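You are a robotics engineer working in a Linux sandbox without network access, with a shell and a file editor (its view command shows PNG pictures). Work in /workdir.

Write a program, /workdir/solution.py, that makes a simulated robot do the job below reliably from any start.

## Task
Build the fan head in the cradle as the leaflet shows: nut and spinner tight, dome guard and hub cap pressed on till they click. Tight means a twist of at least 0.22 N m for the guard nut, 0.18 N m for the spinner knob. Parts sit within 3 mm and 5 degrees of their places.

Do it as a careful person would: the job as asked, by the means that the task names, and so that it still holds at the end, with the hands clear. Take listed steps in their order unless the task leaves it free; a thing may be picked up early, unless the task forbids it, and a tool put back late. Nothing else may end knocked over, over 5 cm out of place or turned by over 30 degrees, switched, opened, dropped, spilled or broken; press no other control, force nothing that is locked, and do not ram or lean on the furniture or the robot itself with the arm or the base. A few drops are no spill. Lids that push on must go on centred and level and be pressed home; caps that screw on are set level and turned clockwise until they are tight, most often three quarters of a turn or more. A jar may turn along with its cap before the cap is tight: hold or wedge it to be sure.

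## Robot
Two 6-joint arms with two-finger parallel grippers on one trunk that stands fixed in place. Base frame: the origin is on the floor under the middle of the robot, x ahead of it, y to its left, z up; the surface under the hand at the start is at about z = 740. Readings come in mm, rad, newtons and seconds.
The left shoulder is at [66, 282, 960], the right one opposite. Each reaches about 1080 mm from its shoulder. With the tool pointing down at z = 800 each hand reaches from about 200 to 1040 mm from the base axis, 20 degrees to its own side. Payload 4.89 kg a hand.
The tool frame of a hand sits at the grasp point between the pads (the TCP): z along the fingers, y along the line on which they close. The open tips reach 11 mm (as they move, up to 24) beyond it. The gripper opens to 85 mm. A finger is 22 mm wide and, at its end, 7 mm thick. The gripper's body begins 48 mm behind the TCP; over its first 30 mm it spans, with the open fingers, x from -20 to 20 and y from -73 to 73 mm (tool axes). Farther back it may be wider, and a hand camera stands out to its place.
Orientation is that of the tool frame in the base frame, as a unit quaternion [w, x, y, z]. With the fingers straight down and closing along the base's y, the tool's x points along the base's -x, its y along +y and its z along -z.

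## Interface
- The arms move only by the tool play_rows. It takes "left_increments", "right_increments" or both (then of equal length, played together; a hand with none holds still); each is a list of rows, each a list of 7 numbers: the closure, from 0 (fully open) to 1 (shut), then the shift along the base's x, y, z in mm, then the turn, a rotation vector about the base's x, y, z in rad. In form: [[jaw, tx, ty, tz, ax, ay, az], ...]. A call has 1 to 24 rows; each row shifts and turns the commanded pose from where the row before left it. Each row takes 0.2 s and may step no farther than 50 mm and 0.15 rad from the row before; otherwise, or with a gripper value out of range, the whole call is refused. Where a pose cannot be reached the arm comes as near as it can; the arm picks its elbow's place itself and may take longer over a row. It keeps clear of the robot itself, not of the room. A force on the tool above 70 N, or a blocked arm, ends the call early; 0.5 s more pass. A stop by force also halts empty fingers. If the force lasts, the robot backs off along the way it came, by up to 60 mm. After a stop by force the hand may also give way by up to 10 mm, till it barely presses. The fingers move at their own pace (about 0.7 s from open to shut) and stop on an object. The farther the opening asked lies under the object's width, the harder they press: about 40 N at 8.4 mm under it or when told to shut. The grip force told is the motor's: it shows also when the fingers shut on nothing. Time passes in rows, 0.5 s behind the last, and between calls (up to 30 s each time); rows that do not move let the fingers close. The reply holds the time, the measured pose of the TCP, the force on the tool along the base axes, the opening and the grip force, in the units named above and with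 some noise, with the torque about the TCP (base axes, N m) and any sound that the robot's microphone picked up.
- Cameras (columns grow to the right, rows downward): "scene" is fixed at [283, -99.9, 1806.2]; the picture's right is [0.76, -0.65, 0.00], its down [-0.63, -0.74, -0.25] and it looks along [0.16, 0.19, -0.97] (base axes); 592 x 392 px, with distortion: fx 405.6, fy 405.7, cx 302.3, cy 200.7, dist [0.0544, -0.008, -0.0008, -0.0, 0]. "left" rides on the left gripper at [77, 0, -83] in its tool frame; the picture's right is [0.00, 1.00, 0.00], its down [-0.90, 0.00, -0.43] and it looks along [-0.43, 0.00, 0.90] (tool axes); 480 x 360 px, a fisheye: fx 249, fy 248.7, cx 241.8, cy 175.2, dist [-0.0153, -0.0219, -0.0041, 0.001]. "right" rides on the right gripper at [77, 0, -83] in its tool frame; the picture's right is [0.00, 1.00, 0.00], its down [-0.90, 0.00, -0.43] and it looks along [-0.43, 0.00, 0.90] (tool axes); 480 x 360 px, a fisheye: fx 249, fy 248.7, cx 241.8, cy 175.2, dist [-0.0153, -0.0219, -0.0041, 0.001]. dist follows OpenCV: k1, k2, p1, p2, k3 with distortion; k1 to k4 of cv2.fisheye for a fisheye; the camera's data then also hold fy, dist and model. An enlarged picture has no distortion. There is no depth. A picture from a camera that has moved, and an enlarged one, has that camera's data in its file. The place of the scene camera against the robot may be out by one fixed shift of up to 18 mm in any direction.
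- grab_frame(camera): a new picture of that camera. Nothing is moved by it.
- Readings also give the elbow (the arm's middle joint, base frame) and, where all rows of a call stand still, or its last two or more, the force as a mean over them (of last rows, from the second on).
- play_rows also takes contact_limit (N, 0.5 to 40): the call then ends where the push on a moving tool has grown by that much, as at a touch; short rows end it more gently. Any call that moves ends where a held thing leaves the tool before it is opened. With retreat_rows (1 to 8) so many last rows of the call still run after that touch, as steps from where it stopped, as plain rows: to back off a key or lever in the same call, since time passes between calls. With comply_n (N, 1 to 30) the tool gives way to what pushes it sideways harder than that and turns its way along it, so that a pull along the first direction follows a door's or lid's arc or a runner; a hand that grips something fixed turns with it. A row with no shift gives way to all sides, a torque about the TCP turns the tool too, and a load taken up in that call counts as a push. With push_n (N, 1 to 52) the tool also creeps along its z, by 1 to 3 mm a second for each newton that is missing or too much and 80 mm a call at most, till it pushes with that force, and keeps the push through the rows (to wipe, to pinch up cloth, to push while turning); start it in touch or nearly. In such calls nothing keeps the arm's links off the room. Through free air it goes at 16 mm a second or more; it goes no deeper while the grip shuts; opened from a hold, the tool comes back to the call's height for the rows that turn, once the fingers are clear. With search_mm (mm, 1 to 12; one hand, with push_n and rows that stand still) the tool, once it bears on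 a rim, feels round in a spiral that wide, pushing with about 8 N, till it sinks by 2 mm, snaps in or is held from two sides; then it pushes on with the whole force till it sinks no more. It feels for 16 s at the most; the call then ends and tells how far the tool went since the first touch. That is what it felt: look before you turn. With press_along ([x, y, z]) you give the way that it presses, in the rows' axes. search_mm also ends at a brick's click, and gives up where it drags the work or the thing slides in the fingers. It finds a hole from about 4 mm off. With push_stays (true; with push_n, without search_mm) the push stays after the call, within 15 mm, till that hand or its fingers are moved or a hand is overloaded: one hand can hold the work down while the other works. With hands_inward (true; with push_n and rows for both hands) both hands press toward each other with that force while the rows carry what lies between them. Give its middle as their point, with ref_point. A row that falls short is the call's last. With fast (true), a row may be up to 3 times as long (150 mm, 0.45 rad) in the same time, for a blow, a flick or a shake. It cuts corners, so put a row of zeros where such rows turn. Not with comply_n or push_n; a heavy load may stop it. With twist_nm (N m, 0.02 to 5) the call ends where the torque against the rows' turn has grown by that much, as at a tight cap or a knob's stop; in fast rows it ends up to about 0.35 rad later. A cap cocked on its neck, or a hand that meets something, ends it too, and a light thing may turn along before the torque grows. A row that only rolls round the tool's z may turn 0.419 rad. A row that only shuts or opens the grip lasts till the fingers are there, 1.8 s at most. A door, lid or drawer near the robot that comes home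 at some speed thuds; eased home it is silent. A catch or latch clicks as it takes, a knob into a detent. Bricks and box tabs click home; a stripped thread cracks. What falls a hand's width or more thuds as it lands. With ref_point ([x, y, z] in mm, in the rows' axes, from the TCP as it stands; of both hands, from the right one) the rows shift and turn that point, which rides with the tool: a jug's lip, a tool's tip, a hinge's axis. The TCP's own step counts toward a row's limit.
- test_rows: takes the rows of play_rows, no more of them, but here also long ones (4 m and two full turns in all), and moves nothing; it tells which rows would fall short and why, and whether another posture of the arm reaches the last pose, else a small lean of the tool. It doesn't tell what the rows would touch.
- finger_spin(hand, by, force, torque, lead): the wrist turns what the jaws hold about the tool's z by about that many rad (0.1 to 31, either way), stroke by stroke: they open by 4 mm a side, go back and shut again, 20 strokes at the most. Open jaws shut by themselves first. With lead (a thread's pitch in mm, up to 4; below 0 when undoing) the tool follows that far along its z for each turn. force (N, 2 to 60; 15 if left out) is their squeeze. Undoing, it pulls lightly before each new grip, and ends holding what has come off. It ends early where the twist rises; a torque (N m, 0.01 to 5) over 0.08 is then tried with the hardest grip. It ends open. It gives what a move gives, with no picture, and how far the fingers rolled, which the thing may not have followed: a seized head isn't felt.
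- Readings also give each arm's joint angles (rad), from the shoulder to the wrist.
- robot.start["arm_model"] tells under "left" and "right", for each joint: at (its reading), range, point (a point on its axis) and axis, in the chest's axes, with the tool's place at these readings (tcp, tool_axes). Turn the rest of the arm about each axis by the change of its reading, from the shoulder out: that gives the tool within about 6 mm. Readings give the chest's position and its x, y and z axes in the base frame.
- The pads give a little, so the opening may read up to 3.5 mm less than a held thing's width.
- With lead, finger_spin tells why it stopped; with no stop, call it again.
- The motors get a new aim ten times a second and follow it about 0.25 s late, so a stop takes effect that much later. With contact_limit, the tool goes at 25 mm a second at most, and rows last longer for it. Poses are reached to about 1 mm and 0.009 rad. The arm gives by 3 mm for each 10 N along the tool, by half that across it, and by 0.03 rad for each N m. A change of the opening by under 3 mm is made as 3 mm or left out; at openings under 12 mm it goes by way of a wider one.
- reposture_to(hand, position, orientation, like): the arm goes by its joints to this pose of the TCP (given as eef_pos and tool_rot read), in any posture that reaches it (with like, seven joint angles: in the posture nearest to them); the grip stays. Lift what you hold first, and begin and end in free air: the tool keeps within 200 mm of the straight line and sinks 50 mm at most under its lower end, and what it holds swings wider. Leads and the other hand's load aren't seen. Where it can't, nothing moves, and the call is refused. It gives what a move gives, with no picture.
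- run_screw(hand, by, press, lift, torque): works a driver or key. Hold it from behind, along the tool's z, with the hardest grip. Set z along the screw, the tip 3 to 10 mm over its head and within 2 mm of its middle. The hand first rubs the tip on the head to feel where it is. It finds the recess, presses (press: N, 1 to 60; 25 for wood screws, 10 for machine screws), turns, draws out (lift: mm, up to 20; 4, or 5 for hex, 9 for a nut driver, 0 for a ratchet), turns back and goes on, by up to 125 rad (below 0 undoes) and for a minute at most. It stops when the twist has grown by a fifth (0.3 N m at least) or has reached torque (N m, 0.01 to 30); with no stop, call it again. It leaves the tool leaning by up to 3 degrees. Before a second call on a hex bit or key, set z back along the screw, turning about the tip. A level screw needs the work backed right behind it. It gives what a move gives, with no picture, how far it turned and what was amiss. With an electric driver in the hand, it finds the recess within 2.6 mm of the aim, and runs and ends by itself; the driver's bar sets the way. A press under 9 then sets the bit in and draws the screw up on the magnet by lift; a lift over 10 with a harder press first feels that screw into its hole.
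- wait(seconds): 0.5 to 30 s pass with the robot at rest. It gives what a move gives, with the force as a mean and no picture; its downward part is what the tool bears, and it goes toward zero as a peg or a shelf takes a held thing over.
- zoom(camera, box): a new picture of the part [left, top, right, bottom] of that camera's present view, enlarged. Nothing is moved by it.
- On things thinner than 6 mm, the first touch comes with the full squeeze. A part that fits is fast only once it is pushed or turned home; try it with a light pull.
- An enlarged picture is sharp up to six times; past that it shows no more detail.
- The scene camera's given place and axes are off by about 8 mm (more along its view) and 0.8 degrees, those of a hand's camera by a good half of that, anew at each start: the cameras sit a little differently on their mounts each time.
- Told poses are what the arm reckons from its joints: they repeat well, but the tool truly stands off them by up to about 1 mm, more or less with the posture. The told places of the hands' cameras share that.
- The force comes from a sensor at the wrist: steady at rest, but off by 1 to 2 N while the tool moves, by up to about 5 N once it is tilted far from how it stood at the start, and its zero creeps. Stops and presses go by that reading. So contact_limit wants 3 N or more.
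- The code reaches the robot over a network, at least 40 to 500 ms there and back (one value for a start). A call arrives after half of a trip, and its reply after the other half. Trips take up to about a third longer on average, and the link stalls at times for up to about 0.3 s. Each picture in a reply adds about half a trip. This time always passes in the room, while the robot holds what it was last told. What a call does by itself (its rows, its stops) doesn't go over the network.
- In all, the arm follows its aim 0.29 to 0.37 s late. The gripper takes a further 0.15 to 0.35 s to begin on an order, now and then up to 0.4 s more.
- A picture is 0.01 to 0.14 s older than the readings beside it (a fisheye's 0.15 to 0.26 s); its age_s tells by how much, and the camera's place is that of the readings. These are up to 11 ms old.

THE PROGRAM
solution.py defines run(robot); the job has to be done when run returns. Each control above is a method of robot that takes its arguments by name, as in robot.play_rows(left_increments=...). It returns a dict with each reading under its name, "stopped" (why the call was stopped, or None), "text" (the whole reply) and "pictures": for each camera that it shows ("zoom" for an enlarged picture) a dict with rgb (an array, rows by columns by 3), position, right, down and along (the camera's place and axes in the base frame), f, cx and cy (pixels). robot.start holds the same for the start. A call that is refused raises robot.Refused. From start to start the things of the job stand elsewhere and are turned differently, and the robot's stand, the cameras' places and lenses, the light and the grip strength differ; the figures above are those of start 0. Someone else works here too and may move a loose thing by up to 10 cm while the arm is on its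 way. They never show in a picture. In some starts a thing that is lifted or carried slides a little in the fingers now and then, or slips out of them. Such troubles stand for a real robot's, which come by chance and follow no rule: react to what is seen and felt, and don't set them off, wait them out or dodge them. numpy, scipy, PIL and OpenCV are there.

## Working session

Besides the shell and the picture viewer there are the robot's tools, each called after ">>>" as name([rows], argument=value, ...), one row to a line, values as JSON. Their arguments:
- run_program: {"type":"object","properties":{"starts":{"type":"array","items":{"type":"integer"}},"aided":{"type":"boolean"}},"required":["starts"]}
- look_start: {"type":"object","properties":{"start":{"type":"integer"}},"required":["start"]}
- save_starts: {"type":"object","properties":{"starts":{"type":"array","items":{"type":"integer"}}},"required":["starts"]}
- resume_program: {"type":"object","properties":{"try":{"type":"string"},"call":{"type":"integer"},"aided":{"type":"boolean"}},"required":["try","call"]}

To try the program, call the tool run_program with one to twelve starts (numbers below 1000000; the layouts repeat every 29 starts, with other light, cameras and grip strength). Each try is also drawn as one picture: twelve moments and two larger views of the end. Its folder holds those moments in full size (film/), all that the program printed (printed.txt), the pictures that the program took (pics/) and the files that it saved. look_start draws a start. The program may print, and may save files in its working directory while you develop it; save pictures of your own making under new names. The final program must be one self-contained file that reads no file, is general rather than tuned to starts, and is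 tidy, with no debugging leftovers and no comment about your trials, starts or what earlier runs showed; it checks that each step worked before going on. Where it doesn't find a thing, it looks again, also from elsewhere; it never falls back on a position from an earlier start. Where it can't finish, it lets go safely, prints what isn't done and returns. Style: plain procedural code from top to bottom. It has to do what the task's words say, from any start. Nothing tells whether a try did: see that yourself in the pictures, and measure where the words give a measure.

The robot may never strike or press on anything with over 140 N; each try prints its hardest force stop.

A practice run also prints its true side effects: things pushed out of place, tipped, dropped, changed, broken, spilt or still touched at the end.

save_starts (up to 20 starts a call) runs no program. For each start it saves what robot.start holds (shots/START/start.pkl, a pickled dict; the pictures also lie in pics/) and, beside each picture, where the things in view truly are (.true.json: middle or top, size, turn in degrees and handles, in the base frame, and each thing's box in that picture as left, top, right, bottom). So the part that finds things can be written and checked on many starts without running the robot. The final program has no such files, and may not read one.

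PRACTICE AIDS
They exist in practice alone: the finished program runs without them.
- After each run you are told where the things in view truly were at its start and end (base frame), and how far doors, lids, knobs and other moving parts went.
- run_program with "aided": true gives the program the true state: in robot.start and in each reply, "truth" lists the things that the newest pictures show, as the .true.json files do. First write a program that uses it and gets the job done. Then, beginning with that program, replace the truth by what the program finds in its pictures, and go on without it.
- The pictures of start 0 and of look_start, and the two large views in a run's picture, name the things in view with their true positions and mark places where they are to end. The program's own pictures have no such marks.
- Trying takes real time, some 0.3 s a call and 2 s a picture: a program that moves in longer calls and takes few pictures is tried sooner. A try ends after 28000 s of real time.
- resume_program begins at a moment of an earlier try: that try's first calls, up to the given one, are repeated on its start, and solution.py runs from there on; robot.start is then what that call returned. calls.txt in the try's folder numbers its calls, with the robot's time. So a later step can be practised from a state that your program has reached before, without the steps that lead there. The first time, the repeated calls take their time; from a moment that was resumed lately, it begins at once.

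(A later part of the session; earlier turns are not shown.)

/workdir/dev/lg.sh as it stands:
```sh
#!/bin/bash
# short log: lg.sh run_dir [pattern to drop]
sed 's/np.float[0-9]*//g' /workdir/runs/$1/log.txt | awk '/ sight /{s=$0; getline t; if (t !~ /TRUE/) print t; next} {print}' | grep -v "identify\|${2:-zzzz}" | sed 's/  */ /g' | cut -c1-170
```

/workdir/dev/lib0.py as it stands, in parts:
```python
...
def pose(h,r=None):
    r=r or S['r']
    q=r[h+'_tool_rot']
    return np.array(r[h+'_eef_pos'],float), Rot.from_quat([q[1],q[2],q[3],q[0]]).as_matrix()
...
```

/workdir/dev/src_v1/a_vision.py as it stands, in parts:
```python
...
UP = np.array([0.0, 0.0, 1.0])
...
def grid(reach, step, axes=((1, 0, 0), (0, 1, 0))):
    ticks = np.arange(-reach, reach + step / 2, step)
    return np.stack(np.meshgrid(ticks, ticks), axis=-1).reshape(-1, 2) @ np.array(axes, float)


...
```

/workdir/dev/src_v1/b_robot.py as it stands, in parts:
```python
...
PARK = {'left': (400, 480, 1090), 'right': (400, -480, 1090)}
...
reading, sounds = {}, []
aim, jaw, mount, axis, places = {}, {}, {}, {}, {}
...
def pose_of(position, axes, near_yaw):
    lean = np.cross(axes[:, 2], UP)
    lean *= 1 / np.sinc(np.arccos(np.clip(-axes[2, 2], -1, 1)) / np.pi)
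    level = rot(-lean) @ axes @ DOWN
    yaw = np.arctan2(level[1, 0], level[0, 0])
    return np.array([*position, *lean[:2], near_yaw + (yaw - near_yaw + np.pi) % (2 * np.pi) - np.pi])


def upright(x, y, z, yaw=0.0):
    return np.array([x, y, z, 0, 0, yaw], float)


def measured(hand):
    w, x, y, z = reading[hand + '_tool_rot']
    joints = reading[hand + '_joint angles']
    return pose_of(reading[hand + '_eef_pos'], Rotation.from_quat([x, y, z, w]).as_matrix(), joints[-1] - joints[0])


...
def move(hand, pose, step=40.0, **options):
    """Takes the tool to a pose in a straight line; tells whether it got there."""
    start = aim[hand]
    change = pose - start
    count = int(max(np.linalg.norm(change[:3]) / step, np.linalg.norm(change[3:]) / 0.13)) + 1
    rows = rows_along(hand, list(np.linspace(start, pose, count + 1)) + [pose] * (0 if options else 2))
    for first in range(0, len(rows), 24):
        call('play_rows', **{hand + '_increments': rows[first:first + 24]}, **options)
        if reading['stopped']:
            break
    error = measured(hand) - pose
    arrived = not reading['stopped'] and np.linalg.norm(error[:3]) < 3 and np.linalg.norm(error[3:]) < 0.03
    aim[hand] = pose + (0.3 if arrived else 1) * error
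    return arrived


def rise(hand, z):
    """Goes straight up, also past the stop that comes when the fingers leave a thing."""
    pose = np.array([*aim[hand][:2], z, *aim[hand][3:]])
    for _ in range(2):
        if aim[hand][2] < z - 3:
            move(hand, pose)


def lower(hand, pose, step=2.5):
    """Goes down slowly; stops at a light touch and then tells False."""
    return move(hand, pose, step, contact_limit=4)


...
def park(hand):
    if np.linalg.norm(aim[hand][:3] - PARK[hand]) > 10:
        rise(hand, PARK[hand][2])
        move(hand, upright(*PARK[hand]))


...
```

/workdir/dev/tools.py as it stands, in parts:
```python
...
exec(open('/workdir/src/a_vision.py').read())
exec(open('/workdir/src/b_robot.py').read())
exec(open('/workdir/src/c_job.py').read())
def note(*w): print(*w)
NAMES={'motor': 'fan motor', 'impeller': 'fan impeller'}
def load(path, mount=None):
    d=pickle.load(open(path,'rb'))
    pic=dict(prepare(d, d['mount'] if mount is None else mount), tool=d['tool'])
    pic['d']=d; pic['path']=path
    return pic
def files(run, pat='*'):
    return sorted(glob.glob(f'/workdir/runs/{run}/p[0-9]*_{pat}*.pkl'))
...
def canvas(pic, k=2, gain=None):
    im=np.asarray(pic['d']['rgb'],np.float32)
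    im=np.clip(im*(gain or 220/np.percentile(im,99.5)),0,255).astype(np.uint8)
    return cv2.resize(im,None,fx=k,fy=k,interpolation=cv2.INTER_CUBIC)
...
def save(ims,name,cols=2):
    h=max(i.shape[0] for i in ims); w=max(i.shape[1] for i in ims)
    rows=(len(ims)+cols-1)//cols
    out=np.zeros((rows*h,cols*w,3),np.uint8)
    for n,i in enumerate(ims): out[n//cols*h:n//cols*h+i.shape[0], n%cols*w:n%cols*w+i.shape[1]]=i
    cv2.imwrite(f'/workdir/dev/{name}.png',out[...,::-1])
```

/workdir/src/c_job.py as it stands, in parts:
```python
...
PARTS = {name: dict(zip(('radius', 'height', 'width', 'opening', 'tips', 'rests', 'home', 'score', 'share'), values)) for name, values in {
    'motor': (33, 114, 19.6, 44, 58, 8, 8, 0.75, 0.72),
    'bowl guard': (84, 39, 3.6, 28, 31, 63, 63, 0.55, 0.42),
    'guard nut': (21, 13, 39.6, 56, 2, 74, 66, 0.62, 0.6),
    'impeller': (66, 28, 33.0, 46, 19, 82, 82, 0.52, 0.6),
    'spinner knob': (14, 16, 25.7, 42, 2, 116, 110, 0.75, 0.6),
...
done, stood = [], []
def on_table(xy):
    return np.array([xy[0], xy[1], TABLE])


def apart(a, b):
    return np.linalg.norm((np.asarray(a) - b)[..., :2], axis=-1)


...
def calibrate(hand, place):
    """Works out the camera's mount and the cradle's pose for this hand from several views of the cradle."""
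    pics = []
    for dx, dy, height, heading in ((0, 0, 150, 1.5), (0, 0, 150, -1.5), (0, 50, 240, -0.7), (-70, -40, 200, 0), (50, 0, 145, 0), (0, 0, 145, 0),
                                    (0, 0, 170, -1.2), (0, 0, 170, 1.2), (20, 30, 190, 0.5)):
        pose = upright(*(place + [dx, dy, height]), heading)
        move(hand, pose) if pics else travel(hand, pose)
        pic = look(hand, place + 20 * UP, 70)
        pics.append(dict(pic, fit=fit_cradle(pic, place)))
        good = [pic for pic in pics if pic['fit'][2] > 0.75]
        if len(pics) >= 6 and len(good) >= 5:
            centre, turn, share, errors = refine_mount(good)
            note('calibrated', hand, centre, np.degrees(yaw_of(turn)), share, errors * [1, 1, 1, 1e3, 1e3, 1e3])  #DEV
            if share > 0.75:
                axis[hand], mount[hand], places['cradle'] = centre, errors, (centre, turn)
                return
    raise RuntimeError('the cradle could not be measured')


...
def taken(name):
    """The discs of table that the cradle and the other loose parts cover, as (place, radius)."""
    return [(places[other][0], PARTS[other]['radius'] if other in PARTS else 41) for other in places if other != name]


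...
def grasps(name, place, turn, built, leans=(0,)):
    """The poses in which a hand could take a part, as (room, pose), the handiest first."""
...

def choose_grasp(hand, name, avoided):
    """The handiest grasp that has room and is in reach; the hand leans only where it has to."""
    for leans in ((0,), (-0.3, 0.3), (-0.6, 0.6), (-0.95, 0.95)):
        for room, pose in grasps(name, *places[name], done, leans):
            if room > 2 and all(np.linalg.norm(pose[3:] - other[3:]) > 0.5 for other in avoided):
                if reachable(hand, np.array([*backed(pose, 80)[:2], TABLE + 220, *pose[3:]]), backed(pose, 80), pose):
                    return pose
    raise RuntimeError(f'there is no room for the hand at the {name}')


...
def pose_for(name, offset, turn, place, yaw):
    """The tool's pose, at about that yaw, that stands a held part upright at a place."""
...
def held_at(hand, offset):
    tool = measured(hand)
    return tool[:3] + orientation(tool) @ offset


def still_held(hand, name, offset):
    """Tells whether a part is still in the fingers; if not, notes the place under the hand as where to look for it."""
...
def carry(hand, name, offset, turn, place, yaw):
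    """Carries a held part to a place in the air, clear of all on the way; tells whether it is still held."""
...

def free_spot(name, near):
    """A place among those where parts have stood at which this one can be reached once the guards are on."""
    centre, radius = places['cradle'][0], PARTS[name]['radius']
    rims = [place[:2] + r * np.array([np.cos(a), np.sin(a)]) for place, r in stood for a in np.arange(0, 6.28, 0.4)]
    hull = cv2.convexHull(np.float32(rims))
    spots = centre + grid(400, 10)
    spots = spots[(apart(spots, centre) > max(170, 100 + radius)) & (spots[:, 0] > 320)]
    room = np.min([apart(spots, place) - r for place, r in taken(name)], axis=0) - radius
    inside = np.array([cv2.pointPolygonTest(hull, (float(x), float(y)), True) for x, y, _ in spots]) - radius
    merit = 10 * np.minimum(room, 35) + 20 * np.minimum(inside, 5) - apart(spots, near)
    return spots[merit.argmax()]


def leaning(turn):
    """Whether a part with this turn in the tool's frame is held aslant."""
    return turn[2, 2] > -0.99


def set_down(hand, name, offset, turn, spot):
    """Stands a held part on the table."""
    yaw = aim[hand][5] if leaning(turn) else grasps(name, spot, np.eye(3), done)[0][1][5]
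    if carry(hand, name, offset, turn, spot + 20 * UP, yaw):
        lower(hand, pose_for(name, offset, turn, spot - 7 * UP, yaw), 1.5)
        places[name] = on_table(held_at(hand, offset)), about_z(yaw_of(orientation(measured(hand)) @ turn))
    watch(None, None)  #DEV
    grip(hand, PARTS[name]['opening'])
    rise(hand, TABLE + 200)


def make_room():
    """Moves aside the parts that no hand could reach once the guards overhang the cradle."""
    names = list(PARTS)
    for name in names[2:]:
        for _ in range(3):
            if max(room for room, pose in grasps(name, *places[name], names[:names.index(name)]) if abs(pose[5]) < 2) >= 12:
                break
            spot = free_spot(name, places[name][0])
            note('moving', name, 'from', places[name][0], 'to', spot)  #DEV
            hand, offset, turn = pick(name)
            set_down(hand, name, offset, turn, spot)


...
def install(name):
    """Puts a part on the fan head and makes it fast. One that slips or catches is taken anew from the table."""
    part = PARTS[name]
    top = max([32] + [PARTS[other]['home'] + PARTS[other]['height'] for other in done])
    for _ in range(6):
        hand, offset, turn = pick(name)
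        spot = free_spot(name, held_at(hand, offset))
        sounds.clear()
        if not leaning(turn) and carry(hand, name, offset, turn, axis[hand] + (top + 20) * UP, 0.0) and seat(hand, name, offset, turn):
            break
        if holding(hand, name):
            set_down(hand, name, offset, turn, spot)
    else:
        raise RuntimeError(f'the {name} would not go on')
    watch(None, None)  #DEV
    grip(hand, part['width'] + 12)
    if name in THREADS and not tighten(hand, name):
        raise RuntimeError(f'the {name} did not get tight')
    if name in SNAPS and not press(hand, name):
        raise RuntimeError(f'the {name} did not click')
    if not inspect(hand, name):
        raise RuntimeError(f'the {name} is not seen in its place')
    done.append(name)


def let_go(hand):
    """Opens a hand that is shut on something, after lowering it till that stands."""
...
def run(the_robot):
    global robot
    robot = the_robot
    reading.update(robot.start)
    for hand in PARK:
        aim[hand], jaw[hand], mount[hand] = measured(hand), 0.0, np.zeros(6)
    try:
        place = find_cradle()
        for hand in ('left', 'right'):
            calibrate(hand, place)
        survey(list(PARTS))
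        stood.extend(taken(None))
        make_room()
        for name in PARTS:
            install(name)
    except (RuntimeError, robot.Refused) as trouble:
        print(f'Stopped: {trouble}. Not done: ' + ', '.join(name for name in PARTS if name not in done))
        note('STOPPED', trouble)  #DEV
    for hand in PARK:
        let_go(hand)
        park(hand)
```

>>> run_program(starts=[13,15,17,19,23,24,25,26,27,28], aided=true)

```text
start 13: the program ran to its end; ended at 869 s after 276 calls; force stops 0; side effects: none; picture: runs/030_start13/film.png
truly, at the start (base frame, mm): fan motor middle [426.0, 252.0, 797.0], turned 91.0 degrees; bowl guard middle [358.0, 502.0, 759.0], turned 176.0 degrees; fan impeller middle [318.0, 116.0, 754.0], turned 80.0 degrees; guard nut middle [546.0, 307.0, 746.0], turned 161.0 degrees; spinner knob middle [304.0, 247.0, 748.0], turned -15.0 degrees; dome guard middle [503.0, -6.0, 769.0], turned -92.0 degrees; hub cap middle [364.0, -129.0, 746.0], turned -28.0 degrees; leaflet middle [776.0, 121.0, 873.0], turned -79.0 degrees; blue plug middle [485.0, 671.0, 747.0], turned -90.0 degrees; green plug middle [430.0, 671.0, 747.0], turned -90.0 degrees; red plug middle [375.0, 659.0, 747.0], turned -90.0 degrees; yellow plug middle [320.0, 659.0, 747.0], turned -90.0 degrees
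truly, at the end (base frame, mm): fan motor middle [490.0, 170.0, 805.0], turned 91.0 degrees; bowl guard middle [490.0, 170.0, 822.0], turned 176.0 degrees; fan impeller middle [490.0, 170.0, 836.0], turned 77.0 degrees; guard nut middle [490.0, 170.0, 812.0], turned 145.0 degrees; spinner knob middle [490.0, 170.0, 858.0], turned -38.0 degrees; dome guard middle [490.0, 170.0, 862.0], turned -94.0 degrees; hub cap middle [490.0, 170.0, 890.0], turned -29.0 degrees; red plug middle [375.0, 659.0, 747.0], turned -90.0 degrees; green plug middle [430.0, 671.0, 747.0], turned -90.0 degrees; yellow plug middle [320.0, 659.0, 747.0], turned -90.0 degrees; blue plug middle [485.0, 671.0, 747.0], turned -90.0 degrees
truly, parts that move: light switch rocker turns from -7 (shut) to 7 (open) degrees: 7 at the start, 7 to 7 on the way, 7 at the end

start 15: the program ran to its end; ended at 929 s after 363 calls; force stops 0; side effects: none; picture: runs/030_start15/film.png
truly, at the start (base frame, mm): fan motor middle [277.0, 218.0, 797.0], turned 167.0 degrees; bowl guard middle [482.0, 282.0, 759.0], turned 107.0 degrees; fan impeller middle [306.0, -22.0, 754.0], turned -4.0 degrees; guard nut middle [269.0, 384.0, 746.0], turned -137.0 degrees; spinner knob middle [529.0, 105.0, 748.0], turned 73.0 degrees; dome guard middle [510.0, -63.0, 769.0], turned -87.0 degrees; hub cap middle [295.0, -147.0, 746.0], turned -105.0 degrees; leaflet middle [730.0, 204.0, 873.0], turned -85.0 degrees; blue plug middle [435.0, 621.0, 747.0], turned -90.0 degrees; green plug middle [380.0, 621.0, 747.0], turned -90.0 degrees; red plug middle [325.0, 609.0, 747.0], turned -90.0 degrees; yellow plug middle [270.0, 609.0, 747.0], turned -90.0 degrees
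truly, at the end (base frame, mm): fan motor middle [440.0, 120.0, 805.0], turned -179.0 degrees; bowl guard middle [441.0, 120.0, 822.0], turned -21.0 degrees; fan impeller middle [440.0, 120.0, 836.0], turned -5.0 degrees; guard nut middle [440.0, 120.0, 812.0], turned -156.0 degrees; spinner knob middle [440.0, 120.0, 858.0], turned 50.0 degrees; dome guard middle [441.0, 120.0, 862.0], turned -87.0 degrees; hub cap middle [441.0, 120.0, 890.0], turned -105.0 degrees; green plug middle [380.0, 621.0, 747.0], turned -90.0 degrees; blue plug middle [435.0, 621.0, 747.0], turned -90.0 degrees; red plug middle [325.0, 609.0, 747.0], turned -90.0 degrees; yellow plug middle [270.0, 609.0, 747.0], turned -90.0 degrees

start 17: the program ran to its end; ended at 943 s after 318 calls; force stops 0; side effects: none; picture: runs/030_start17/film.png
truly, at the start (base frame, mm): fan motor middle [362.0, 41.0, 797.0], turned 119.0 degrees; bowl guard middle [569.0, 242.0, 759.0], turned -75.0 degrees; fan impeller middle [382.0, -280.0, 754.0], turned 40.0 degrees; guard nut middle [406.0, 183.0, 746.0], turned 70.0 degrees; spinner knob middle [599.0, -52.0, 748.0], turned -11.0 degrees; dome guard middle [603.0, -276.0, 769.0], turned -91.0 degrees; hub cap middle [687.0, -47.0, 746.0], turned 22.0 degrees; leaflet middle [840.0, -35.0, 873.0], turned -91.0 degrees
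truly, at the end (base frame, mm): fan motor middle [540.0, -30.0, 805.0], turned 91.0 degrees; bowl guard middle [541.0, -30.0, 822.0], turned -174.0 degrees; fan impeller middle [540.0, -30.0, 836.0], turned 38.0 degrees; guard nut middle [540.0, -30.0, 812.0], turned 52.0 degrees; spinner knob middle [540.0, -30.0, 858.0], turned -62.0 degrees; dome guard middle [541.0, -30.0, 862.0], turned -95.0 degrees; hub cap middle [541.0, -30.0, 890.0], turned 22.0 degrees; red plug middle [425.0, 459.0, 747.0], turned -90.0 degrees; yellow plug middle [370.0, 459.0, 747.0], turned -90.0 degrees; green plug middle [480.0, 471.0, 747.0], turned -90.0 degrees; blue plug middle [535.0, 471.0, 747.0], turned -90.0 degrees

start 19: the program ran to its end; ended at 837 s after 275 calls; force stops 0; side effects: none; picture: runs/030_start19/film.png
truly, at the start (base frame, mm): fan motor middle [612.0, 40.0, 797.0], turned 94.0 degrees; bowl guard middle [502.0, 192.0, 759.0], turned -92.0 degrees; fan impeller middle [379.0, -113.0, 754.0], turned 108.0 degrees; guard nut middle [359.0, 356.0, 746.0], turned 17.0 degrees; spinner knob middle [367.0, 301.0, 748.0], turned -80.0 degrees; dome guard middle [601.0, -166.0, 769.0], turned 96.0 degrees; hub cap middle [360.0, 27.0, 746.0], turned -164.0 degrees; blue plug middle [535.0, 521.0, 747.0], turned -90.0 degrees; green plug middle [480.0, 521.0, 747.0], turned -90.0 degrees; leaflet middle [841.0, 113.0, 873.0], turned -100.0 degrees; red plug middle [425.0, 509.0, 747.0], turned -90.0 degrees; wiring chart middle [871.0, 750.0, 908.0], turned -90.0 degrees
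truly, at the end (base frame, mm): fan motor middle [540.0, 20.0, 805.0], turned 91.0 degrees; bowl guard middle [541.0, 20.0, 822.0], turned -91.0 degrees; fan impeller middle [540.0, 20.0, 836.0], turned 110.0 degrees; guard nut middle [540.0, 20.0, 812.0], turned 46.0 degrees; spinner knob middle [540.0, 20.0, 858.0], turned -101.0 degrees; dome guard middle [541.0, 20.0, 862.0], turned 96.0 degrees; hub cap middle [541.0, 20.0, 890.0], turned -164.0 degrees; red plug middle [425.0, 509.0, 747.0], turned -90.0 degrees; yellow plug middle [370.0, 509.0, 747.0], turned -90.0 degrees; green plug middle [480.0, 521.0, 747.0], turned -90.0 degrees; blue plug middle [535.0, 521.0, 747.0], turned -90.0 degrees

start 23: the program ran to its end; ended at 282 s after 162 calls; force stops 0; side effects: none; picture: runs/030_start23/film.png
truly, at the start (base frame, mm): fan motor middle [351.0, 209.0, 797.0], turned 1.0 degrees; bowl guard middle [562.0, 411.0, 759.0], turned -84.0 degrees; fan impeller middle [281.0, 43.0, 754.0], turned -172.0 degrees; guard nut middle [252.0, 440.0, 746.0], turned -106.0 degrees; spinner knob middle [568.0, 151.0, 748.0], turned -130.0 degrees; dome guard middle [463.0, -32.0, 769.0], turned 88.0 degrees; hub cap middle [285.0, -158.0, 746.0], turned 23.0 degrees; leaflet middle [739.0, 6.0, 873.0], turned -94.0 degrees; blue plug middle [435.0, 621.0, 747.0], turned -90.0 degrees; green plug middle [380.0, 621.0, 747.0], turned -90.0 degrees
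truly, at the end (base frame, mm): fan motor middle [440.0, 120.0, 805.0], turned 0.0 degrees; bowl guard middle [469.0, 184.0, 822.0], turned -85.0 degrees; fan impeller middle [281.0, 43.0, 754.0], turned -172.0 degrees; guard nut middle [252.0, 440.0, 746.0], turned -106.0 degrees; spinner knob middle [580.0, 220.0, 748.0], turned -131.0 degrees; dome guard middle [463.0, -32.0, 769.0], turned 88.0 degrees; hub cap middle [285.0, -158.0, 746.0], turned 23.0 degrees; green plug middle [380.0, 621.0, 747.0], turned -90.0 degrees; blue plug middle [435.0, 621.0, 747.0], turned -90.0 degrees; red plug middle [325.0, 609.0, 747.0], turned -90.0 degrees; yellow plug middle [270.0, 609.0, 747.0], turned -90.0 degrees
Stopped: not found: bowl guard. Not done: bowl guard, guard nut, impeller, spinner knob, dome guard, hub cap

start 24: the program ran to its end; ended at 842 s after 258 calls; force stops 0; side effects: none; picture: runs/030_start24/film.png
truly, at the start (base frame, mm): fan motor middle [756.0, 100.0, 797.0], turned 31.0 degrees; bowl guard middle [955.0, 224.0, 759.0], turned -127.0 degrees; fan impeller middle [543.0, 52.0, 754.0], turned 37.0 degrees; guard nut middle [840.0, 319.0, 746.0], turned 10.0 degrees; spinner knob middle [675.0, -104.0, 748.0], turned -138.0 degrees; dome guard middle [574.0, -169.0, 769.0], turned -134.0 degrees; hub cap middle [375.0, -23.0, 746.0], turned -3.0 degrees; leaflet middle [906.0, -153.0, 873.0], turned -142.0 degrees; yellow plug middle [905.0, 523.0, 747.0], turned -135.0 degrees; red plug middle [944.0, 484.0, 747.0], turned -135.0 degrees
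truly, at the end (base frame, mm): fan motor middle [679.0, 56.0, 805.0], turned 46.0 degrees; bowl guard middle [679.0, 57.0, 822.0], turned -87.0 degrees; fan impeller middle [679.0, 57.0, 836.0], turned 37.0 degrees; guard nut middle [679.0, 56.0, 812.0], turned -7.0 degrees; spinner knob middle [679.0, 56.0, 858.0], turned 157.0 degrees; dome guard middle [679.0, 57.0, 862.0], turned -134.0 degrees; hub cap middle [679.0, 57.0, 890.0], turned -3.0 degrees

start 25: the program ran to its end; ended at 941 s after 307 calls; force stops 0; side effects: none; picture: runs/030_start25/film.png
truly, at the start (base frame, mm): fan motor middle [321.0, 270.0, 797.0], turned 125.0 degrees; bowl guard middle [503.0, 294.0, 759.0], turned 100.0 degrees; fan impeller middle [272.0, -142.0, 754.0], turned -67.0 degrees; guard nut middle [326.0, 105.0, 746.0], turned 4.0 degrees; spinner knob middle [501.0, 30.0, 748.0], turned 180.0 degrees; dome guard middle [506.0, -161.0, 769.0], turned -31.0 degrees; hub cap middle [301.0, -276.0, 746.0], turned 125.0 degrees; leaflet middle [742.0, -2.0, 873.0], turned -88.0 degrees
truly, at the end (base frame, mm): fan motor middle [440.0, 20.0, 805.0], turned 92.0 degrees; bowl guard middle [440.0, 21.0, 822.0], turned 101.0 degrees; fan impeller middle [441.0, 20.0, 836.0], turned -67.0 degrees; guard nut middle [440.0, 20.0, 812.0], turned 2.0 degrees; spinner knob middle [440.0, 20.0, 858.0], turned 154.0 degrees; dome guard middle [440.0, 21.0, 862.0], turned -31.0 degrees; hub cap middle [440.0, 21.0, 890.0], turned 124.0 degrees; green plug middle [380.0, 521.0, 747.0], turned -90.0 degrees; blue plug middle [435.0, 521.0, 747.0], turned -90.0 degrees; red plug middle [325.0, 509.0, 747.0], turned -90.0 degrees; yellow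 plug middle [270.0, 509.0, 747.0], turned -90.0 degrees

start 26: the program ran to its end; ended at 953 s after 312 calls; force stops 0; side effects: none; picture: runs/030_start26/film.png
truly, at the start (base frame, mm): fan motor middle [381.0, 165.0, 797.0], turned 141.0 degrees; bowl guard middle [541.0, 132.0, 759.0], turned -11.0 degrees; fan impeller middle [321.0, -191.0, 754.0], turned 94.0 degrees; guard nut middle [324.0, 65.0, 746.0], turned 48.0 degrees; spinner knob middle [447.0, -110.0, 748.0], turned 65.0 degrees; dome guard middle [534.0, -254.0, 769.0], turned -106.0 degrees; hub cap middle [556.0, -15.0, 746.0], turned -17.0 degrees; leaflet middle [768.0, -25.0, 873.0], turned -90.0 degrees; blue plug middle [485.0, 471.0, 747.0], turned -90.0 degrees; green plug middle [430.0, 471.0, 747.0], turned -90.0 degrees
truly, at the end (base frame, mm): fan motor middle [490.0, -30.0, 805.0], turned -178.0 degrees; bowl guard middle [490.0, -30.0, 822.0], turned -12.0 degrees; fan impeller middle [490.0, -29.0, 836.0], turned 94.0 degrees; guard nut middle [490.0, -30.0, 812.0], turned 30.0 degrees; spinner knob middle [490.0, -30.0, 858.0], turned -61.0 degrees; dome guard middle [490.0, -30.0, 862.0], turned -105.0 degrees; hub cap middle [490.0, -30.0, 890.0], turned -57.0 degrees; green plug middle [430.0, 471.0, 747.0], turned -90.0 degrees; red plug middle [375.0, 459.0, 747.0], turned -90.0 degrees; yellow plug middle [320.0, 459.0, 747.0], turned -90.0 degrees; blue plug middle [485.0, 471.0, 747.0], turned -90.0 degrees

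start 27: the program ran to its end; ended at 914 s after 296 calls; force stops 0; side effects: none; picture: runs/030_start27/film.png
truly, at the start (base frame, mm): fan motor middle [548.0, 81.0, 797.0], turned -13.0 degrees; bowl guard middle [514.0, 288.0, 759.0], turned -81.0 degrees; fan impeller middle [287.0, -26.0, 754.0], turned -65.0 degrees; guard nut middle [259.0, 126.0, 746.0], turned -68.0 degrees; spinner knob middle [430.0, 90.0, 748.0], turned 155.0 degrees; dome guard middle [492.0, -192.0, 769.0], turned -95.0 degrees; hub cap middle [338.0, -192.0, 746.0], turned 171.0 degrees; leaflet middle [741.0, 4.0, 873.0], turned -93.0 degrees
truly, at the end (base frame, mm): fan motor middle [440.0, 20.0, 805.0], turned 2.0 degrees; bowl guard middle [440.0, 21.0, 822.0], turned -82.0 degrees; fan impeller middle [441.0, 20.0, 836.0], turned -65.0 degrees; guard nut middle [440.0, 20.0, 812.0], turned -73.0 degrees; spinner knob middle [440.0, 20.0, 858.0], turned -135.0 degrees; dome guard middle [440.0, 21.0, 862.0], turned -99.0 degrees; hub cap middle [440.0, 21.0, 890.0], turned 174.0 degrees; green plug middle [380.0, 521.0, 747.0], turned -90.0 degrees; blue plug middle [435.0, 521.0, 747.0], turned -90.0 degrees; red plug middle [325.0, 509.0, 747.0], turned -90.0 degrees; yellow plug middle [270.0, 509.0, 747.0], turned -90.0 degrees

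start 28: the program ran to its end; ended at 412 s after 316 calls; force stops 3, the hardest at 87 N; side effects: none; picture: runs/030_start28/film.png
truly, at the start (base frame, mm): fan motor middle [275.0, 75.0, 797.0], turned -110.0 degrees; bowl guard middle [508.0, 182.0, 759.0], turned 21.0 degrees; fan impeller middle [264.0, -162.0, 754.0], turned -98.0 degrees; guard nut middle [297.0, 257.0, 746.0], turned -6.0 degrees; spinner knob middle [321.0, -40.0, 748.0], turned -140.0 degrees; dome guard middle [490.0, -183.0, 769.0], turned -82.0 degrees; hub cap middle [302.0, -330.0, 746.0], turned 73.0 degrees; leaflet middle [755.0, -61.0, 873.0], turned -86.0 degrees
truly, at the end (base frame, mm): fan motor middle [275.0, 75.0, 797.0], turned -110.0 degrees; bowl guard middle [508.0, 182.0, 759.0], turned 21.0 degrees; fan impeller middle [264.0, -162.0, 754.0], turned -98.0 degrees; guard nut middle [297.0, 257.0, 746.0], turned -6.0 degrees; spinner knob middle [350.0, 121.0, 748.0], turned -50.0 degrees; dome guard middle [490.0, -183.0, 769.0], turned -82.0 degrees; hub cap middle [302.0, -330.0, 746.0], turned 73.0 degrees; green plug middle [380.0, 471.0, 747.0], turned -90.0 degrees; blue plug middle [435.0, 471.0, 747.0], turned -90.0 degrees; red plug middle [325.0, 459.0, 747.0], turned -90.0 degrees; yellow plug middle [270.0, 459.0, 747.0], turned -90.0 degrees
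Stopped: there is no room for the hand at the spinner knob. Not done: motor, bowl guard, guard nut, impeller, spinner knob, dome guard, hub cap
```

```bash
cd /workdir; grep -H "SLIPPED\|STOPPED\|seat push\|MOVED [fhsdb]" runs/030_start*/log.txt | grep -v "MOVED spinner knob.* 86[14]\.\|MOVED bowl.*822\. " | sed 's/runs\/030_//; s/log.txt//; s/  */ /g' | cut -c1-150; echo; dev/lg.sh 030_start28 "test" | head -30;  echo; grep -c test runs/030_start28/log.txt; dev/lg.sh 030_start23 | tail -5; dev/lg.sh 030_start15 "test\|TRUE\|shares" | grep -A12 "grasp guard nut" | head -24
```

```text
start13/:[ 153.8] seat push from [ 0.03 -0.32 11.59]
start15/:[ 363.5] seat push from [ 0.16 -0.41 76.87]
start17/:[ 377.6] seat push from [ 0.71 -0.06 77.66]
start19/:[ 170.6] MOVED bowl guard [502. 192. 759. 0.] -> [454. 159. 759. 0.] [740.0, 779.0]
start23/:[ 200.8] SLIPPED bowl guard [440.64 119.54 882.93]
start23/:[ 278.4] STOPPED not found: bowl guard
start26/:[ 594.6] MOVED spinner knob [320. -69. 748. 0.] -> [ 331. -162. 748. 1.] [740.0, 757.0]
start28/:[ 175.8] MOVED spinner knob [353. 100. 876. 2.] -> [363. 73. 748. 180.] [740.0, 756.0]
start28/:[ 366.5] STOPPED there is no room for the hand at the spinner knob

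[ 48.2] calibrated left [439.88 -29.37 740. ] 0.09 0.96 [ -1.53 1.24 -4.82 -10.37 -9.88 0.73]
[ 84.8] calibrated right [439.94 -30.68 740. ] 0.05 0.96 [-2.89 3.38 4.77 -5.36 5.03 8.33]
[ 120.4] moving spinner knob from [320.8 -40.8 740. ] to [349.94 119.32 740. ]
[ 136.7] grasp spinner knob [320.85 -40.93 765.78 0. -0. 0. ]
[ 159.2] HELD spinner knob [ -0.4 0.8 18.4 0. -141. ] tool [319.6 -40.8 895.4 0. -0. 0. ] w 25.6
[ 163.9] ! play_rows ['right hand out of reach, approached as far as the arm can: row 18 (row 18: joint 6 at its end (1 is at the shoulder); short by 7.0 mm and 0.087 rad
[ 165.5] ! play_rows ['right hand out of reach, approached as far as the arm can: row 1 (row 1: joint 6 at its end (1 is at the shoulder); short by 2.0 mm and 0.122 rad)'
[ 166.9] ! play_rows ['right hand out of reach, approached as far as the arm can: row 1 (row 1: joint 6 at its end (1 is at the shoulder); short by 2.0 mm and 0.122 rad)'
[ 168.3] ! play_rows ['right hand out of reach, approached as far as the arm can: row 1 (row 1: joint 6 at its end (1 is at the shoulder); short by 2.0 mm and 0.122 rad)'
[ 169.7] ! play_rows ['right hand out of reach, approached as far as the arm can: row 1 (row 1: joint 6 at its end (1 is at the shoulder); short by 2.0 mm and 0.07 rad)']
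[ 171.1] ! play_rows ['right hand out of reach, approached as far as the arm can: row 1 (row 1: joint 6 at its end (1 is at the shoulder); short by 2.0 mm and 0.07 rad)']
[ 172.7] ! play_rows ['right hand out of reach, approached as far as the arm can: row 1 (row 1: joint 6 at its end (1 is at the shoulder); short by 2.0 mm and 0.07 rad)']
[ 172.7] HELD spinner knob [ -0.23 -1.32 18.03 1. -140.85] tool [353.5 100.2 894. 0.01 0.02 4.05] w 25.6
[ 174.0] ! play_rows ['right hand out of reach, approached as far as the arm can: row 1 (row 1: joint 6 at its end (1 is at the shoulder); short by 2.0 mm and 0.07 rad)']
[ 175.8] ! play_rows ['heard: thud']
[ 175.8] MOVED spinner knob [353. 100. 876. 2.] -> [363. 73. 748. 180.] [740.0, 756.0]
[ 177.9] moving spinner knob from [353.73 100.22 740. ] to [349.94 119.32 740. ]
[ 181.7] ! play_rows ['right hand out of reach, approached as far as the arm can: row 1 (row 1: joint 6 at its end (1 is at the shoulder); short by 15.0 mm and 0.122 rad)
[ 183.2] ! play_rows ['right hand out of reach, approached as far as the arm can: row 1 (row 1: joint 6 at its end (1 is at the shoulder); short by 15.0 mm and 0.122 rad)
[ 186.2] ! play_rows ['left hand out of reach, approached as far as the arm can: row 9 (row 9: the arm would meet the other arm; short by 30.0 mm and 0.0 rad)']
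[ 187.8] ! play_rows ['left hand out of reach, approached as far as the arm can: row 1 (row 1: the arm would meet the other arm; short by 31.0 mm and 0.0 rad)']
[ 190.1] ! play_rows ['right hand out of reach, approached as far as the arm can: row 1 (row 1: joint 6 at its end (1 is at the shoulder); short by 15.0 mm and 0.122 rad)
[ 191.6] ! play_rows ['right hand out of reach, approached as far as the arm can: row 1 (row 1: joint 6 at its end (1 is at the shoulder); short by 15.0 mm and 0.122 rad)
[ 194.8] ! play_rows ['left hand out of reach, approached as far as the arm can: row 1 (row 1: the arm would meet the other arm; short by 8.0 mm and 0.0 rad)']
[ 196.2] ! play_rows ['left hand out of reach, approached as far as the arm can: row 1 (row 1: the arm would meet the other arm; short by 24.0 mm and 0.017 rad)']
[ 198.4] ! play_rows ['left hand out of reach, approached as far as the arm can: row 1 (row 1: the arm would meet the other arm; short by 39.0 mm and 0.017 rad)']
[ 200.5] ! play_rows ['right hand out of reach, approached as far as the arm can: row 1 (row 1: joint 6 at its end (1 is at the shoulder); short by 14.0 mm and 0.122 rad)
[ 201.9] ! play_rows ['right hand out of reach, approached as far as the arm can: row 1 (row 1: joint 6 at its end (1 is at the shoulder); short by 14.0 mm and 0.122 rad)
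[ 203.3] ! play_rows ['left hand out of reach, approached as far as the arm can: row 1 (row 1: the arm would meet the other arm; short by 26.0 mm and 0.017 rad)']
[ 204.7] ! play_rows ['left hand out of reach, approached as far as the arm can: row 1 (row 1: the arm would meet the other arm; short by 35.0 mm and 0.017 rad)']

160
[ 200.8] ! play_rows ['stopped in row 9 (left hand): the held thing left the tool; the commanded pose is now the measured one']
[ 200.8] HELD bowl guard [-29.14 142.82 116.26 15. -85.23] tool [440.9 40.6 937.8 0. 0. 0. ] w 0.0
[ 200.8] SLIPPED bowl guard [440.64 119.54 882.93]
[ 278.4] STOPPED not found: bowl guard
[ 281.9] END ['motor'] 12.22
[ 296.5] grasp guard nut [268.87 384.43 766.68 0. 0.3 0. ]
[ 318.0] HELD guard nut [ -5.4 -0.53 18.74 0. -136.88] tool [269.4 384.5 786.5 0. 0.3 -0. ] w 38.7
[ 332.1] grasp guard nut [329.62 360.25 764.43 0. -0. 0. ]
[ 349.2] HELD guard nut [ -1.3 -0.2 18.3 0. -136.89] tool [329.7 360.2 906.3 0. -0. -0. ] w 38.7
[ 351.8] in hand guard nut was [-0.5 0.22 24.5 ] now [-0.63 -0.32 24.93] tilt [-0.12 -0. ] yaw -0.0 at [439.13 119.88 881.27]
[ 363.5] seat push from [ 0.16 -0.41 76.87]
[ 365.9] seat guard nut (0, 0) foot 73.2 of 74 at [-0.04 -0.41 73.17] F [-1.0, 2.0, 11.9]
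[ 437.5] MOVED guard nut [440. 120. 820. 0.] -> [440. 120. 817. 0.] [810.0, 823.0]
[ 437.5] spin fingers rolled: 15.708; strokes: 7 [440.3 120.2 829.8 0. 0.02 0.02]
[ 507.6] MOVED guard nut [440. 120. 817. 0.] -> [440. 120. 814. 0.] [807.0, 820.0]
[ 507.6] spin fingers rolled: 15.708; strokes: 7 [439.9 120.1 831. -0.01 0.01 0.01]
[ 548.7] spin fingers rolled: 6.562; strokes: 5; stopped: the twist at the wrist rose to the torque asked for [439.6 120.1 832.5 0.01 -0.01 -0.4 ]
[ 553.9] inspect guard nut [ 0.47 0.11 -0.15] [0.05 0.49] 0.88
[ 564.9] grasp impeller [305.92 -22.2 782.18 0. -0. 0. ]
[ 582.0] HELD fan impeller [-1.4 0.54 28.5 0. -4.11] tool [305.6 -22.6 924.5 0. 0. 0. ] w 32.6
```

View /workdir/runs/030_start28/film.png

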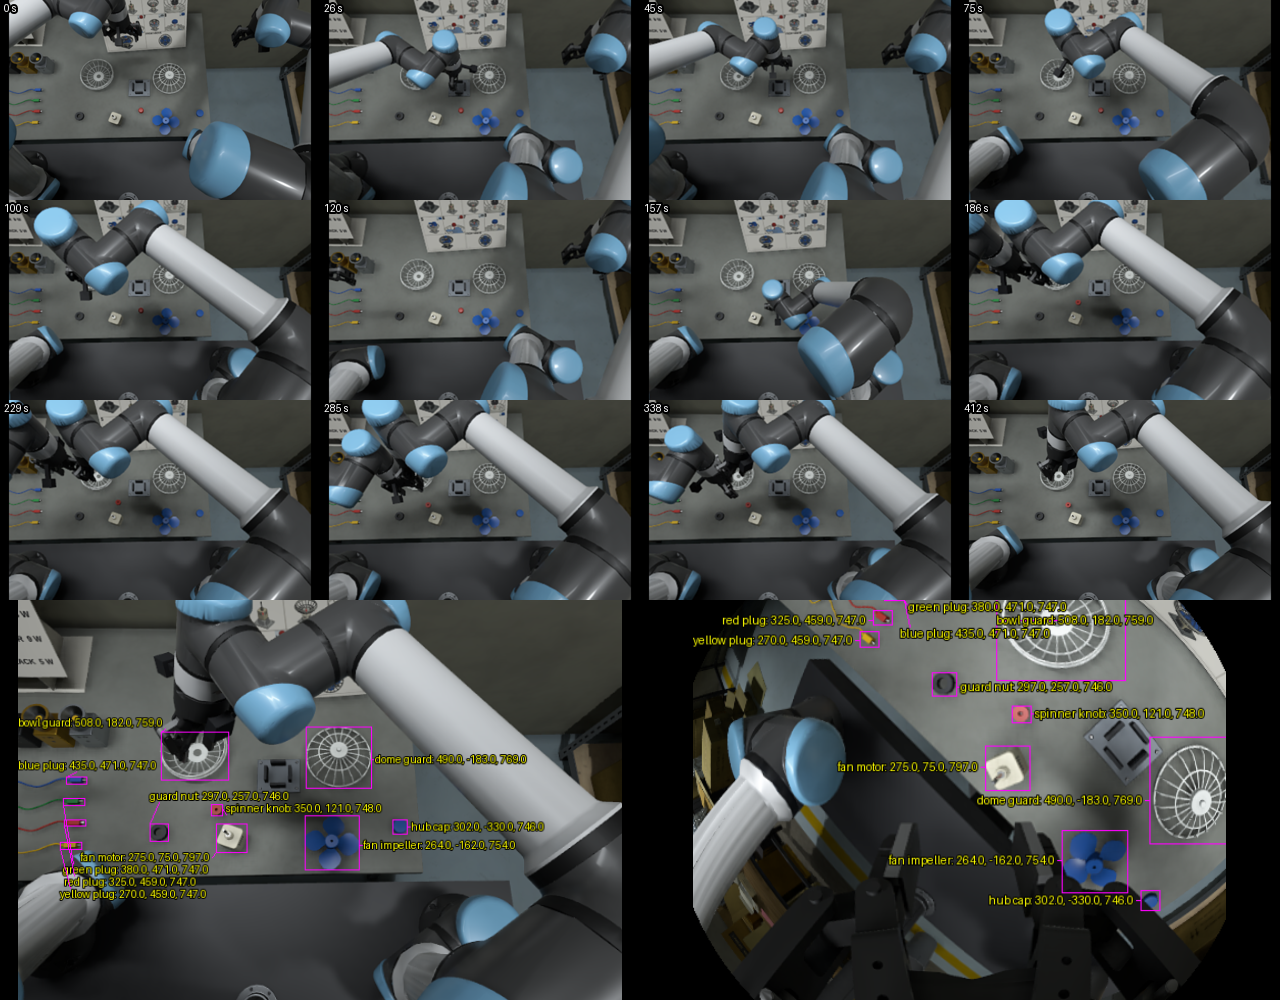

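```bash
cd /workdir && python3 - <<'E'
import pickle,glob,numpy as np
f=sorted(glob.glob('shots/*/start.pkl'))[0]
d=pickle.load(open(f,'rb'))
for h in ('left','right'):
    m=d['arm_model'][h]
    print(h,[(j['at'],j['range']) for j in m['joints']] if 'joints' in m else m)
    print(d[h+'_joint angles'])
print([k for k in d])
E
grep -m3 "out of reach" runs/030_start28/log.txt | cut -c1-400; sed -n 1,3p runs/030_start28/calls.txt; grep -h "out of reach" runs/029*/log.txt runs/030_start{13,15,17,19,23,24,25,26,27}/log.txt | cut -c1-200 | head
```

```text
left {'at': [-0.04276, 0.15725, 0.0, 1.59436, 1.74969, 1.57115, -0.04049], 'range': [[-2.96706, 2.96706], [-1.65806, 1.95477], [0.0, 0.0], [0.03491, 2.86234], [-1.15192, 4.76475], [-2.96706, 2.96706], [-3.05433, 3.05433]], 'point': [[60.0, 420.0, 0.0], [65.9, 282.1, 0.0], [65.9, 282.1, 0.0], [126.8, 415.8, 419.8], [512.1, 432.3, 349.3], [517.5, 305.4, 349.3], [617.2, 309.7, 249.1]], 'axis': [[0.0, 0.0, -1.0], [-0.0427, 0.9991, 0.0], [0.0, 0.0, 0.0], [-0.0427, 0.9991, 0.0], [0.0427, -0.9991, 0.0], [0.9991, 0.0427, -0.0018], [0.0018, -0.0002, 1.0]], 'slides': [False, False, False, False, False, False, False], 'tcp': [617.0, 309.7, 107.0], 'tool_axes': [[-1.0, -0.0022, 0.0018], [-0.0022, 1.0, 0.0002], [-0.0018, 0.0002, -1.0]]}
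[-0.042, 0.157, 0.0, 1.593, 1.751, 1.571, -0.04]
right {'at': [0.13439, 0.28693, 0.0, 1.50988, 1.79699, 1.57045, 0.13439], 'range': [[-2.96706, 2.96706], [-1.65806, 1.95477], [0.0, 0.0], [0.03491, 2.86234], [-1.15192, 4.76475], [-2.96706, 2.96706], [-3.05433, 3.05433]], 'point': [[60.0, -420.0, 0.0], [41.5, -283.2, 0.0], [41.5, -283.2, 0.0], [178.3, -396.9, 407.6], [556.8, -345.7, 319.8], [539.8, -219.9, 319.8], [638.9, -206.4, 219.8]], 'axis': [[0.0, 0.0, 1.0], [-0.1341, 0.991, 0.0], [0.0, 0.0, 0.0], [-0.1341, 0.991, 0.0], [0.1341, -0.991, 0.0], [-0.991, -0.1341, -0.0002], [0.0001, 0.0003, -1.0]], 'slides': [False, False, False, False, False, False, False], 'tcp': [638.9, -206.4, 77.8], 'tool_axes': [[-1.0, -0.0001, -0.0001], [-0.0001, 1.0, 0.0003], [0.0001, 0.0003, -1.0]]}
[0.134, 0.286, 0.0, 1.51, 1.798, 1.571, 0.134]
['stopped', 'text', 't', 'left_eef_pos', 'left_tool_rot', 'left_ft_force', 'left_ft_torque', 'left_grip_width', 'left_grasp_force', 'left_joint angles', 'left_elbow', 'right_eef_pos', 'right_tool_rot', 'right_ft_force', 'right_ft_torque', 'right_grip_width', 'right_grasp_force', 'right_joint angles', 'right_elbow', 'chest position', 'chest axes', 'pictures', 'arm_model']
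[ 163.9]    ! play_rows ['right hand out of reach, approached as far as the arm can: row 18 (row 18: joint 6 at its end (1 is at the shoulder); short by 7.0 mm and 0.087 rad)']
[ 165.5]    ! play_rows ['right hand out of reach, approached as far as the arm can: row 1 (row 1: joint 6 at its end (1 is at the shoulder); short by 2.0 mm and 0.122 rad)']
[ 166.9]    ! play_rows ['right hand out of reach, approached as far as the arm can: row 1 (row 1: joint 6 at its end (1 is at the shoulder); short by 2.0 mm and 0.122 rad)']
1 2.0 s play_rows
2 6.3 s play_rows
3 8.3 s play_rows
[ 164.9]    ! play_rows ['left hand out of reach, approached as far as the arm can: row 8 (row 8: joint 3 at its end (1 is at the shoulder); short by 28.0 mm and 0.0 rad)']
[ 166.1]    ! play_rows ['left hand out of reach, approached as far as the arm can: row 1 (row 1: joint 3 at its end (1 is at the shoulder); short by 25.0 mm and 0.0 rad)']
```

```bash
cd /workdir && python3 - <<'E'
p='src/b_robot.py'; s=open(p).read()
s=s.replace('''    return pose_of(reading[hand + '_eef_pos'], Rotation.from_quat([x, y, z, w]).as_matrix(), joints[-1] - joints[0])
''','''    wound = (joints[-1] - joints[0]) * (1 if hand == 'left' else -1)
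    return pose_of(reading[hand + '_eef_pos'], Rotation.from_quat([x, y, z, w]).as_matrix(), wound)
''')
s=s.replace('''        if reading['stopped']:
            break
''','''        if reading['stopped'] or 'out of reach' in reading['text']:
            break
''')
s=s.replace('''        move(hand, upright(*PARK[hand]))
''','''        if not (move(hand, upright(*PARK[hand])) or move(hand, upright(*PARK[hand]))):
            raise RuntimeError(f'the {hand} arm could not be taken out of the way')
''')
open(p,'w').write(s)
p='src/c_job.py'; s=open(p).read()
s=s.replace('''def choose_grasp(hand, name, avoided):''','''def choose_grasp(hand, name, place, turn, avoided=()):''')
s=s.replace("grasps(name, *places[name], done, leans)","grasps(name, place, turn, done, leans)")
s=s.replace("choose_grasp(hand, name, avoided)","choose_grasp(hand, name, *places[name], avoided)")
s=s.replace('''        move(hand, pose)
        if not still_held(hand, name, offset):
            return False
    return True
''','''        arrived = move(hand, pose)
        if not still_held(hand, name, offset):
            return False
        if not (arrived or move(hand, pose, step=10)):
            raise RuntimeError(f'the {name} could not be carried')
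    return True
''')
a=s.index("def free_spot("); b=s.index("def leaning(")
s=s[:a]+'''def roomy(name, place):
    """Whether an upright hand could still take a part from a place when its turn comes."""
    built = list(PARTS)[:list(PARTS).index(name)]
    return any(room >= 12 and abs(pose[5]) < 1.8 for room, pose in grasps(name, place, np.eye(3), built))


def free_spot(name, near):
    """A roomy place for a part on the stretch of table where the parts stood at first."""
    centre, radius = places['cradle'][0], PARTS[name]['radius']
    hull = cv2.convexHull(np.float32([place[:2] + r * np.array([np.cos(a), np.sin(a)]) for place, r in stood for a in np.arange(0, 6.28, 0.4)]))
    spots = centre + grid(400, 10)
    spots = spots[(apart(spots, centre) > max(170, 100 + radius)) & (spots[:, 0] > 320)]
    room = np.min([apart(spots, place) - r for place, r in taken(name)], axis=0) - radius
    inside = np.array([cv2.pointPolygonTest(hull, (float(x), float(y)), True) for x, y, _ in spots]) - radius
    merit = 10 * np.minimum(room, 35) + 20 * np.minimum(inside, 5) - apart(spots, near)
    spots = spots[np.argsort(-merit)[:200]]
    return next((spot for spot in spots if roomy(name, spot)), spots[0])


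'''+s[b:]
s=s.replace('''    yaw = aim[hand][5] if leaning(turn) else grasps(name, spot, np.eye(3), done)[0][1][5]
    if carry(hand, name, offset, turn, spot + 20 * UP, yaw):
        lower(hand, pose_for(name, offset, turn, spot - 7 * UP, yaw), 1.5)
''','''    yaw = aim[hand][5] if leaning(turn) else choose_grasp(hand, name, spot, np.eye(3))[5]
    if carry(hand, name, offset, turn, spot + 20 * UP, yaw):
        lower(hand, pose_for(name, offset, turn, spot - 7 * UP, yaw), 1.5)
        if not reading['stopped']:
            raise RuntimeError(f'the {name} could not be set down')
''')
a=s.index("    names = list(PARTS)\n    for name in names[2:]:"); b=s.index("            spot = free_spot(name, places[name][0])")
s=s[:a]+'''    for name in list(PARTS)[2:]:
        for _ in range(3):
            if roomy(name, places[name][0]):
                break
'''+s[b:]
s=s.replace('''        spot = free_spot(name, held_at(hand, offset))
''','''        origin = held_at(hand, offset)
''').replace("            set_down(hand, name, offset, turn, spot)\n    else:","            set_down(hand, name, offset, turn, free_spot(name, origin))\n    else:")
s=s.replace('''    for hand in PARK:
        let_go(hand)
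        park(hand)
''','''    for hand in PARK:
        let_go(hand)
        rise(hand, PARK[hand][2])
''')
open(p,'w').write(s)
E
cat > dev/v15.py <<'E'
exec(open('/workdir/dev/tools.py').read())
import json,time
for st in range(29):
    T={}
    for f in glob.glob(f'/workdir/shots/{st}/pics/*.true.json'):
        d=json.load(open(f))
        for t in (d if isinstance(d,list) else d.get('things',d.get('truth',[]))): T[t['name']]=t
    if st==0: print(list(T))
    places.clear(); stood.clear()
    for n in PARTS:
        t=T.get(NAMES.get(n,n))
        if t: places[n]=on_table(t['centre']),np.eye(3)
    print(st,len(places),end='; ')
E
python3 dev/v15.py; ls shots/0/pics; grep -n "" runs/030_start13/calls.txt | tail -3; dev/lg.sh 030_start13 "TRUE\|shares" | grep "grasp\|HELD" | cut -c1-100
```

```text
['fan motor', 'bowl guard', 'fan impeller', 'guard nut', 'spinner knob', 'dome guard', 'hub cap', 'leaflet', 'blue plug', 'green plug', 'red plug']
0 7; 1 7; 2 7; 3 7; 4 7; 5 7; 6 7; 7 7; 8 7; 9 7; 10 7; 11 7; 12 7; 13 7; 14 7; 15 7; 16 7; 17 7; 18 7; 19 7; 20 7; 21 7; 22 7; 23 7; 24 7; 25 7; 26 7; 27 7; 28 7; 000_left.json
000_left.png
000_left.true.json
000_right.json
000_right.png
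000_right.true.json
000_scene.json
000_scene.png
000_scene.true.json
274:274 861.4 s zoom
275:275 863.7 s play_rows
276:276 868.5 s play_rows
[ 114.7] grasp motor [426.62 251.76 822.09 0. -0. 0. ]
[ 137.8] HELD fan motor [ 1.85 0.05 25.5 0. 91. ] tool [426.8 252. 874.5 -0. -0. 0. ] w 19.6
[ 141.8] HELD fan motor [ 1.59 -0.06 28.01 0. 95.46] tool [491.7 170.1 862. -0. 0. -0.01] w 19.6
[ 172.5] grasp bowl guard [359.15 423.3 795.13 0. -0. 0. ]
[ 190.8] HELD bowl guard [ -0.6 78.47 36.04 0. 175. ] tool [359.4 422.6 937.2 -0. -0. 0. ] w 3.2
[ 209.6] HELD bowl guard [ -0.61 78.59 31.03 3. 175. ] tool [489.2 91.6 855.5 -0.01 -0.01 0. ] w 3.2
[ 222.8] grasp guard nut [547.43 307.58 764.43 0. -0. -1.4 ]
[ 256.7] grasp guard nut [588.56 340.98 764.43 0. -0. 0. ]
[ 275.7] HELD guard nut [ 0.8 0.1 18.3 0. 164. ] tool [587.8 340.9 906.3 0. -0. 0. ] w 38.8
[ 483.3] grasp impeller [319.25 116.21 782.18 0. -0. 0. ]
[ 502.5] HELD fan impeller [ 0.8 -0.12 28.8 0. 77. ] tool [318.8 116. 923.8 0. -0. 0. ] w 33.2
[ 529.4] grasp spinner knob [304.97 247.27 765.78 0. -0. 0. ]
[ 548.8] HELD spinner knob [ 0.7 0.27 17.8 0. -14. ] tool [303.7 246.8 908.8 -0. -0. 0. ] w 26.4
[ 749.8] grasp dome guard [502.69 -6.44 803.96 0. -0. 0. ]
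[ 768.8] HELD dome guard [ 0.17 0. 36. 0. -92. ] tool [503.1 -7. 818. 0. -0. 0. ] w 44.0
[ 813.9] grasp hub cap [ 364.16 -129.58 764.92 0. -0. 0. ]
[ 833.2] HELD hub cap [ 0.1 -0.04 18.7 0. -29. ] tool [ 364.1 -130. 935.7 0. -0. 0. ] w 35.6
```

```bash
cd /workdir && ls runs/029_start2/*.pkl | tail -19 | xargs -n1 basename | tr '\n' ' '; ls runs/030_start23/*.pkl | tail -19 | xargs -n1 basename | tr '\n' ' '; cat > dev/v16.py <<'E'
exec(open('/workdir/dev/tools.py').read())
ims=[]
for run in ('029_start2','030_start23'):
    fs=files(run)[-17:]
    for i in (0,1,2): ims.append(canvas(load(fs[i]),1))
save(ims,'m1',3)
E
python3 dev/v16.py
```

```text
p056_sight_dome.pkl p057_sight_dome.pkl p058_sight_dome.pkl p059_survey_views_.pkl p060_survey_views_.pkl p061_survey_views_.pkl p062_survey_views_.pkl p063_survey_views_.pkl p064_survey_views_.pkl p065_survey_views_.pkl p066_survey_views_.pkl p067_survey_views_.pkl p068_survey_views_.pkl p069_survey_views_.pkl p070_survey_views_.pkl p071_survey_views_.pkl p072_survey_views_.pkl p073_survey_views_.pkl p074_survey_views_.pkl p026_sight_bowl.pkl p027_sight_bowl.pkl p028_sight_bowl.pkl p029_survey_views_.pkl p030_survey_views_.pkl p031_survey_views_.pkl p032_survey_views_.pkl p033_survey_views_.pkl p034_survey_views_.pkl p035_survey_views_.pkl p036_survey_views_.pkl p037_survey_views_.pkl p038_survey_views_.pkl p039_survey_views_.pkl p040_survey_views_.pkl p041_survey_views_.pkl p042_survey_views_.pkl p043_survey_views_.pkl p044_survey_views_.pkl 
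```

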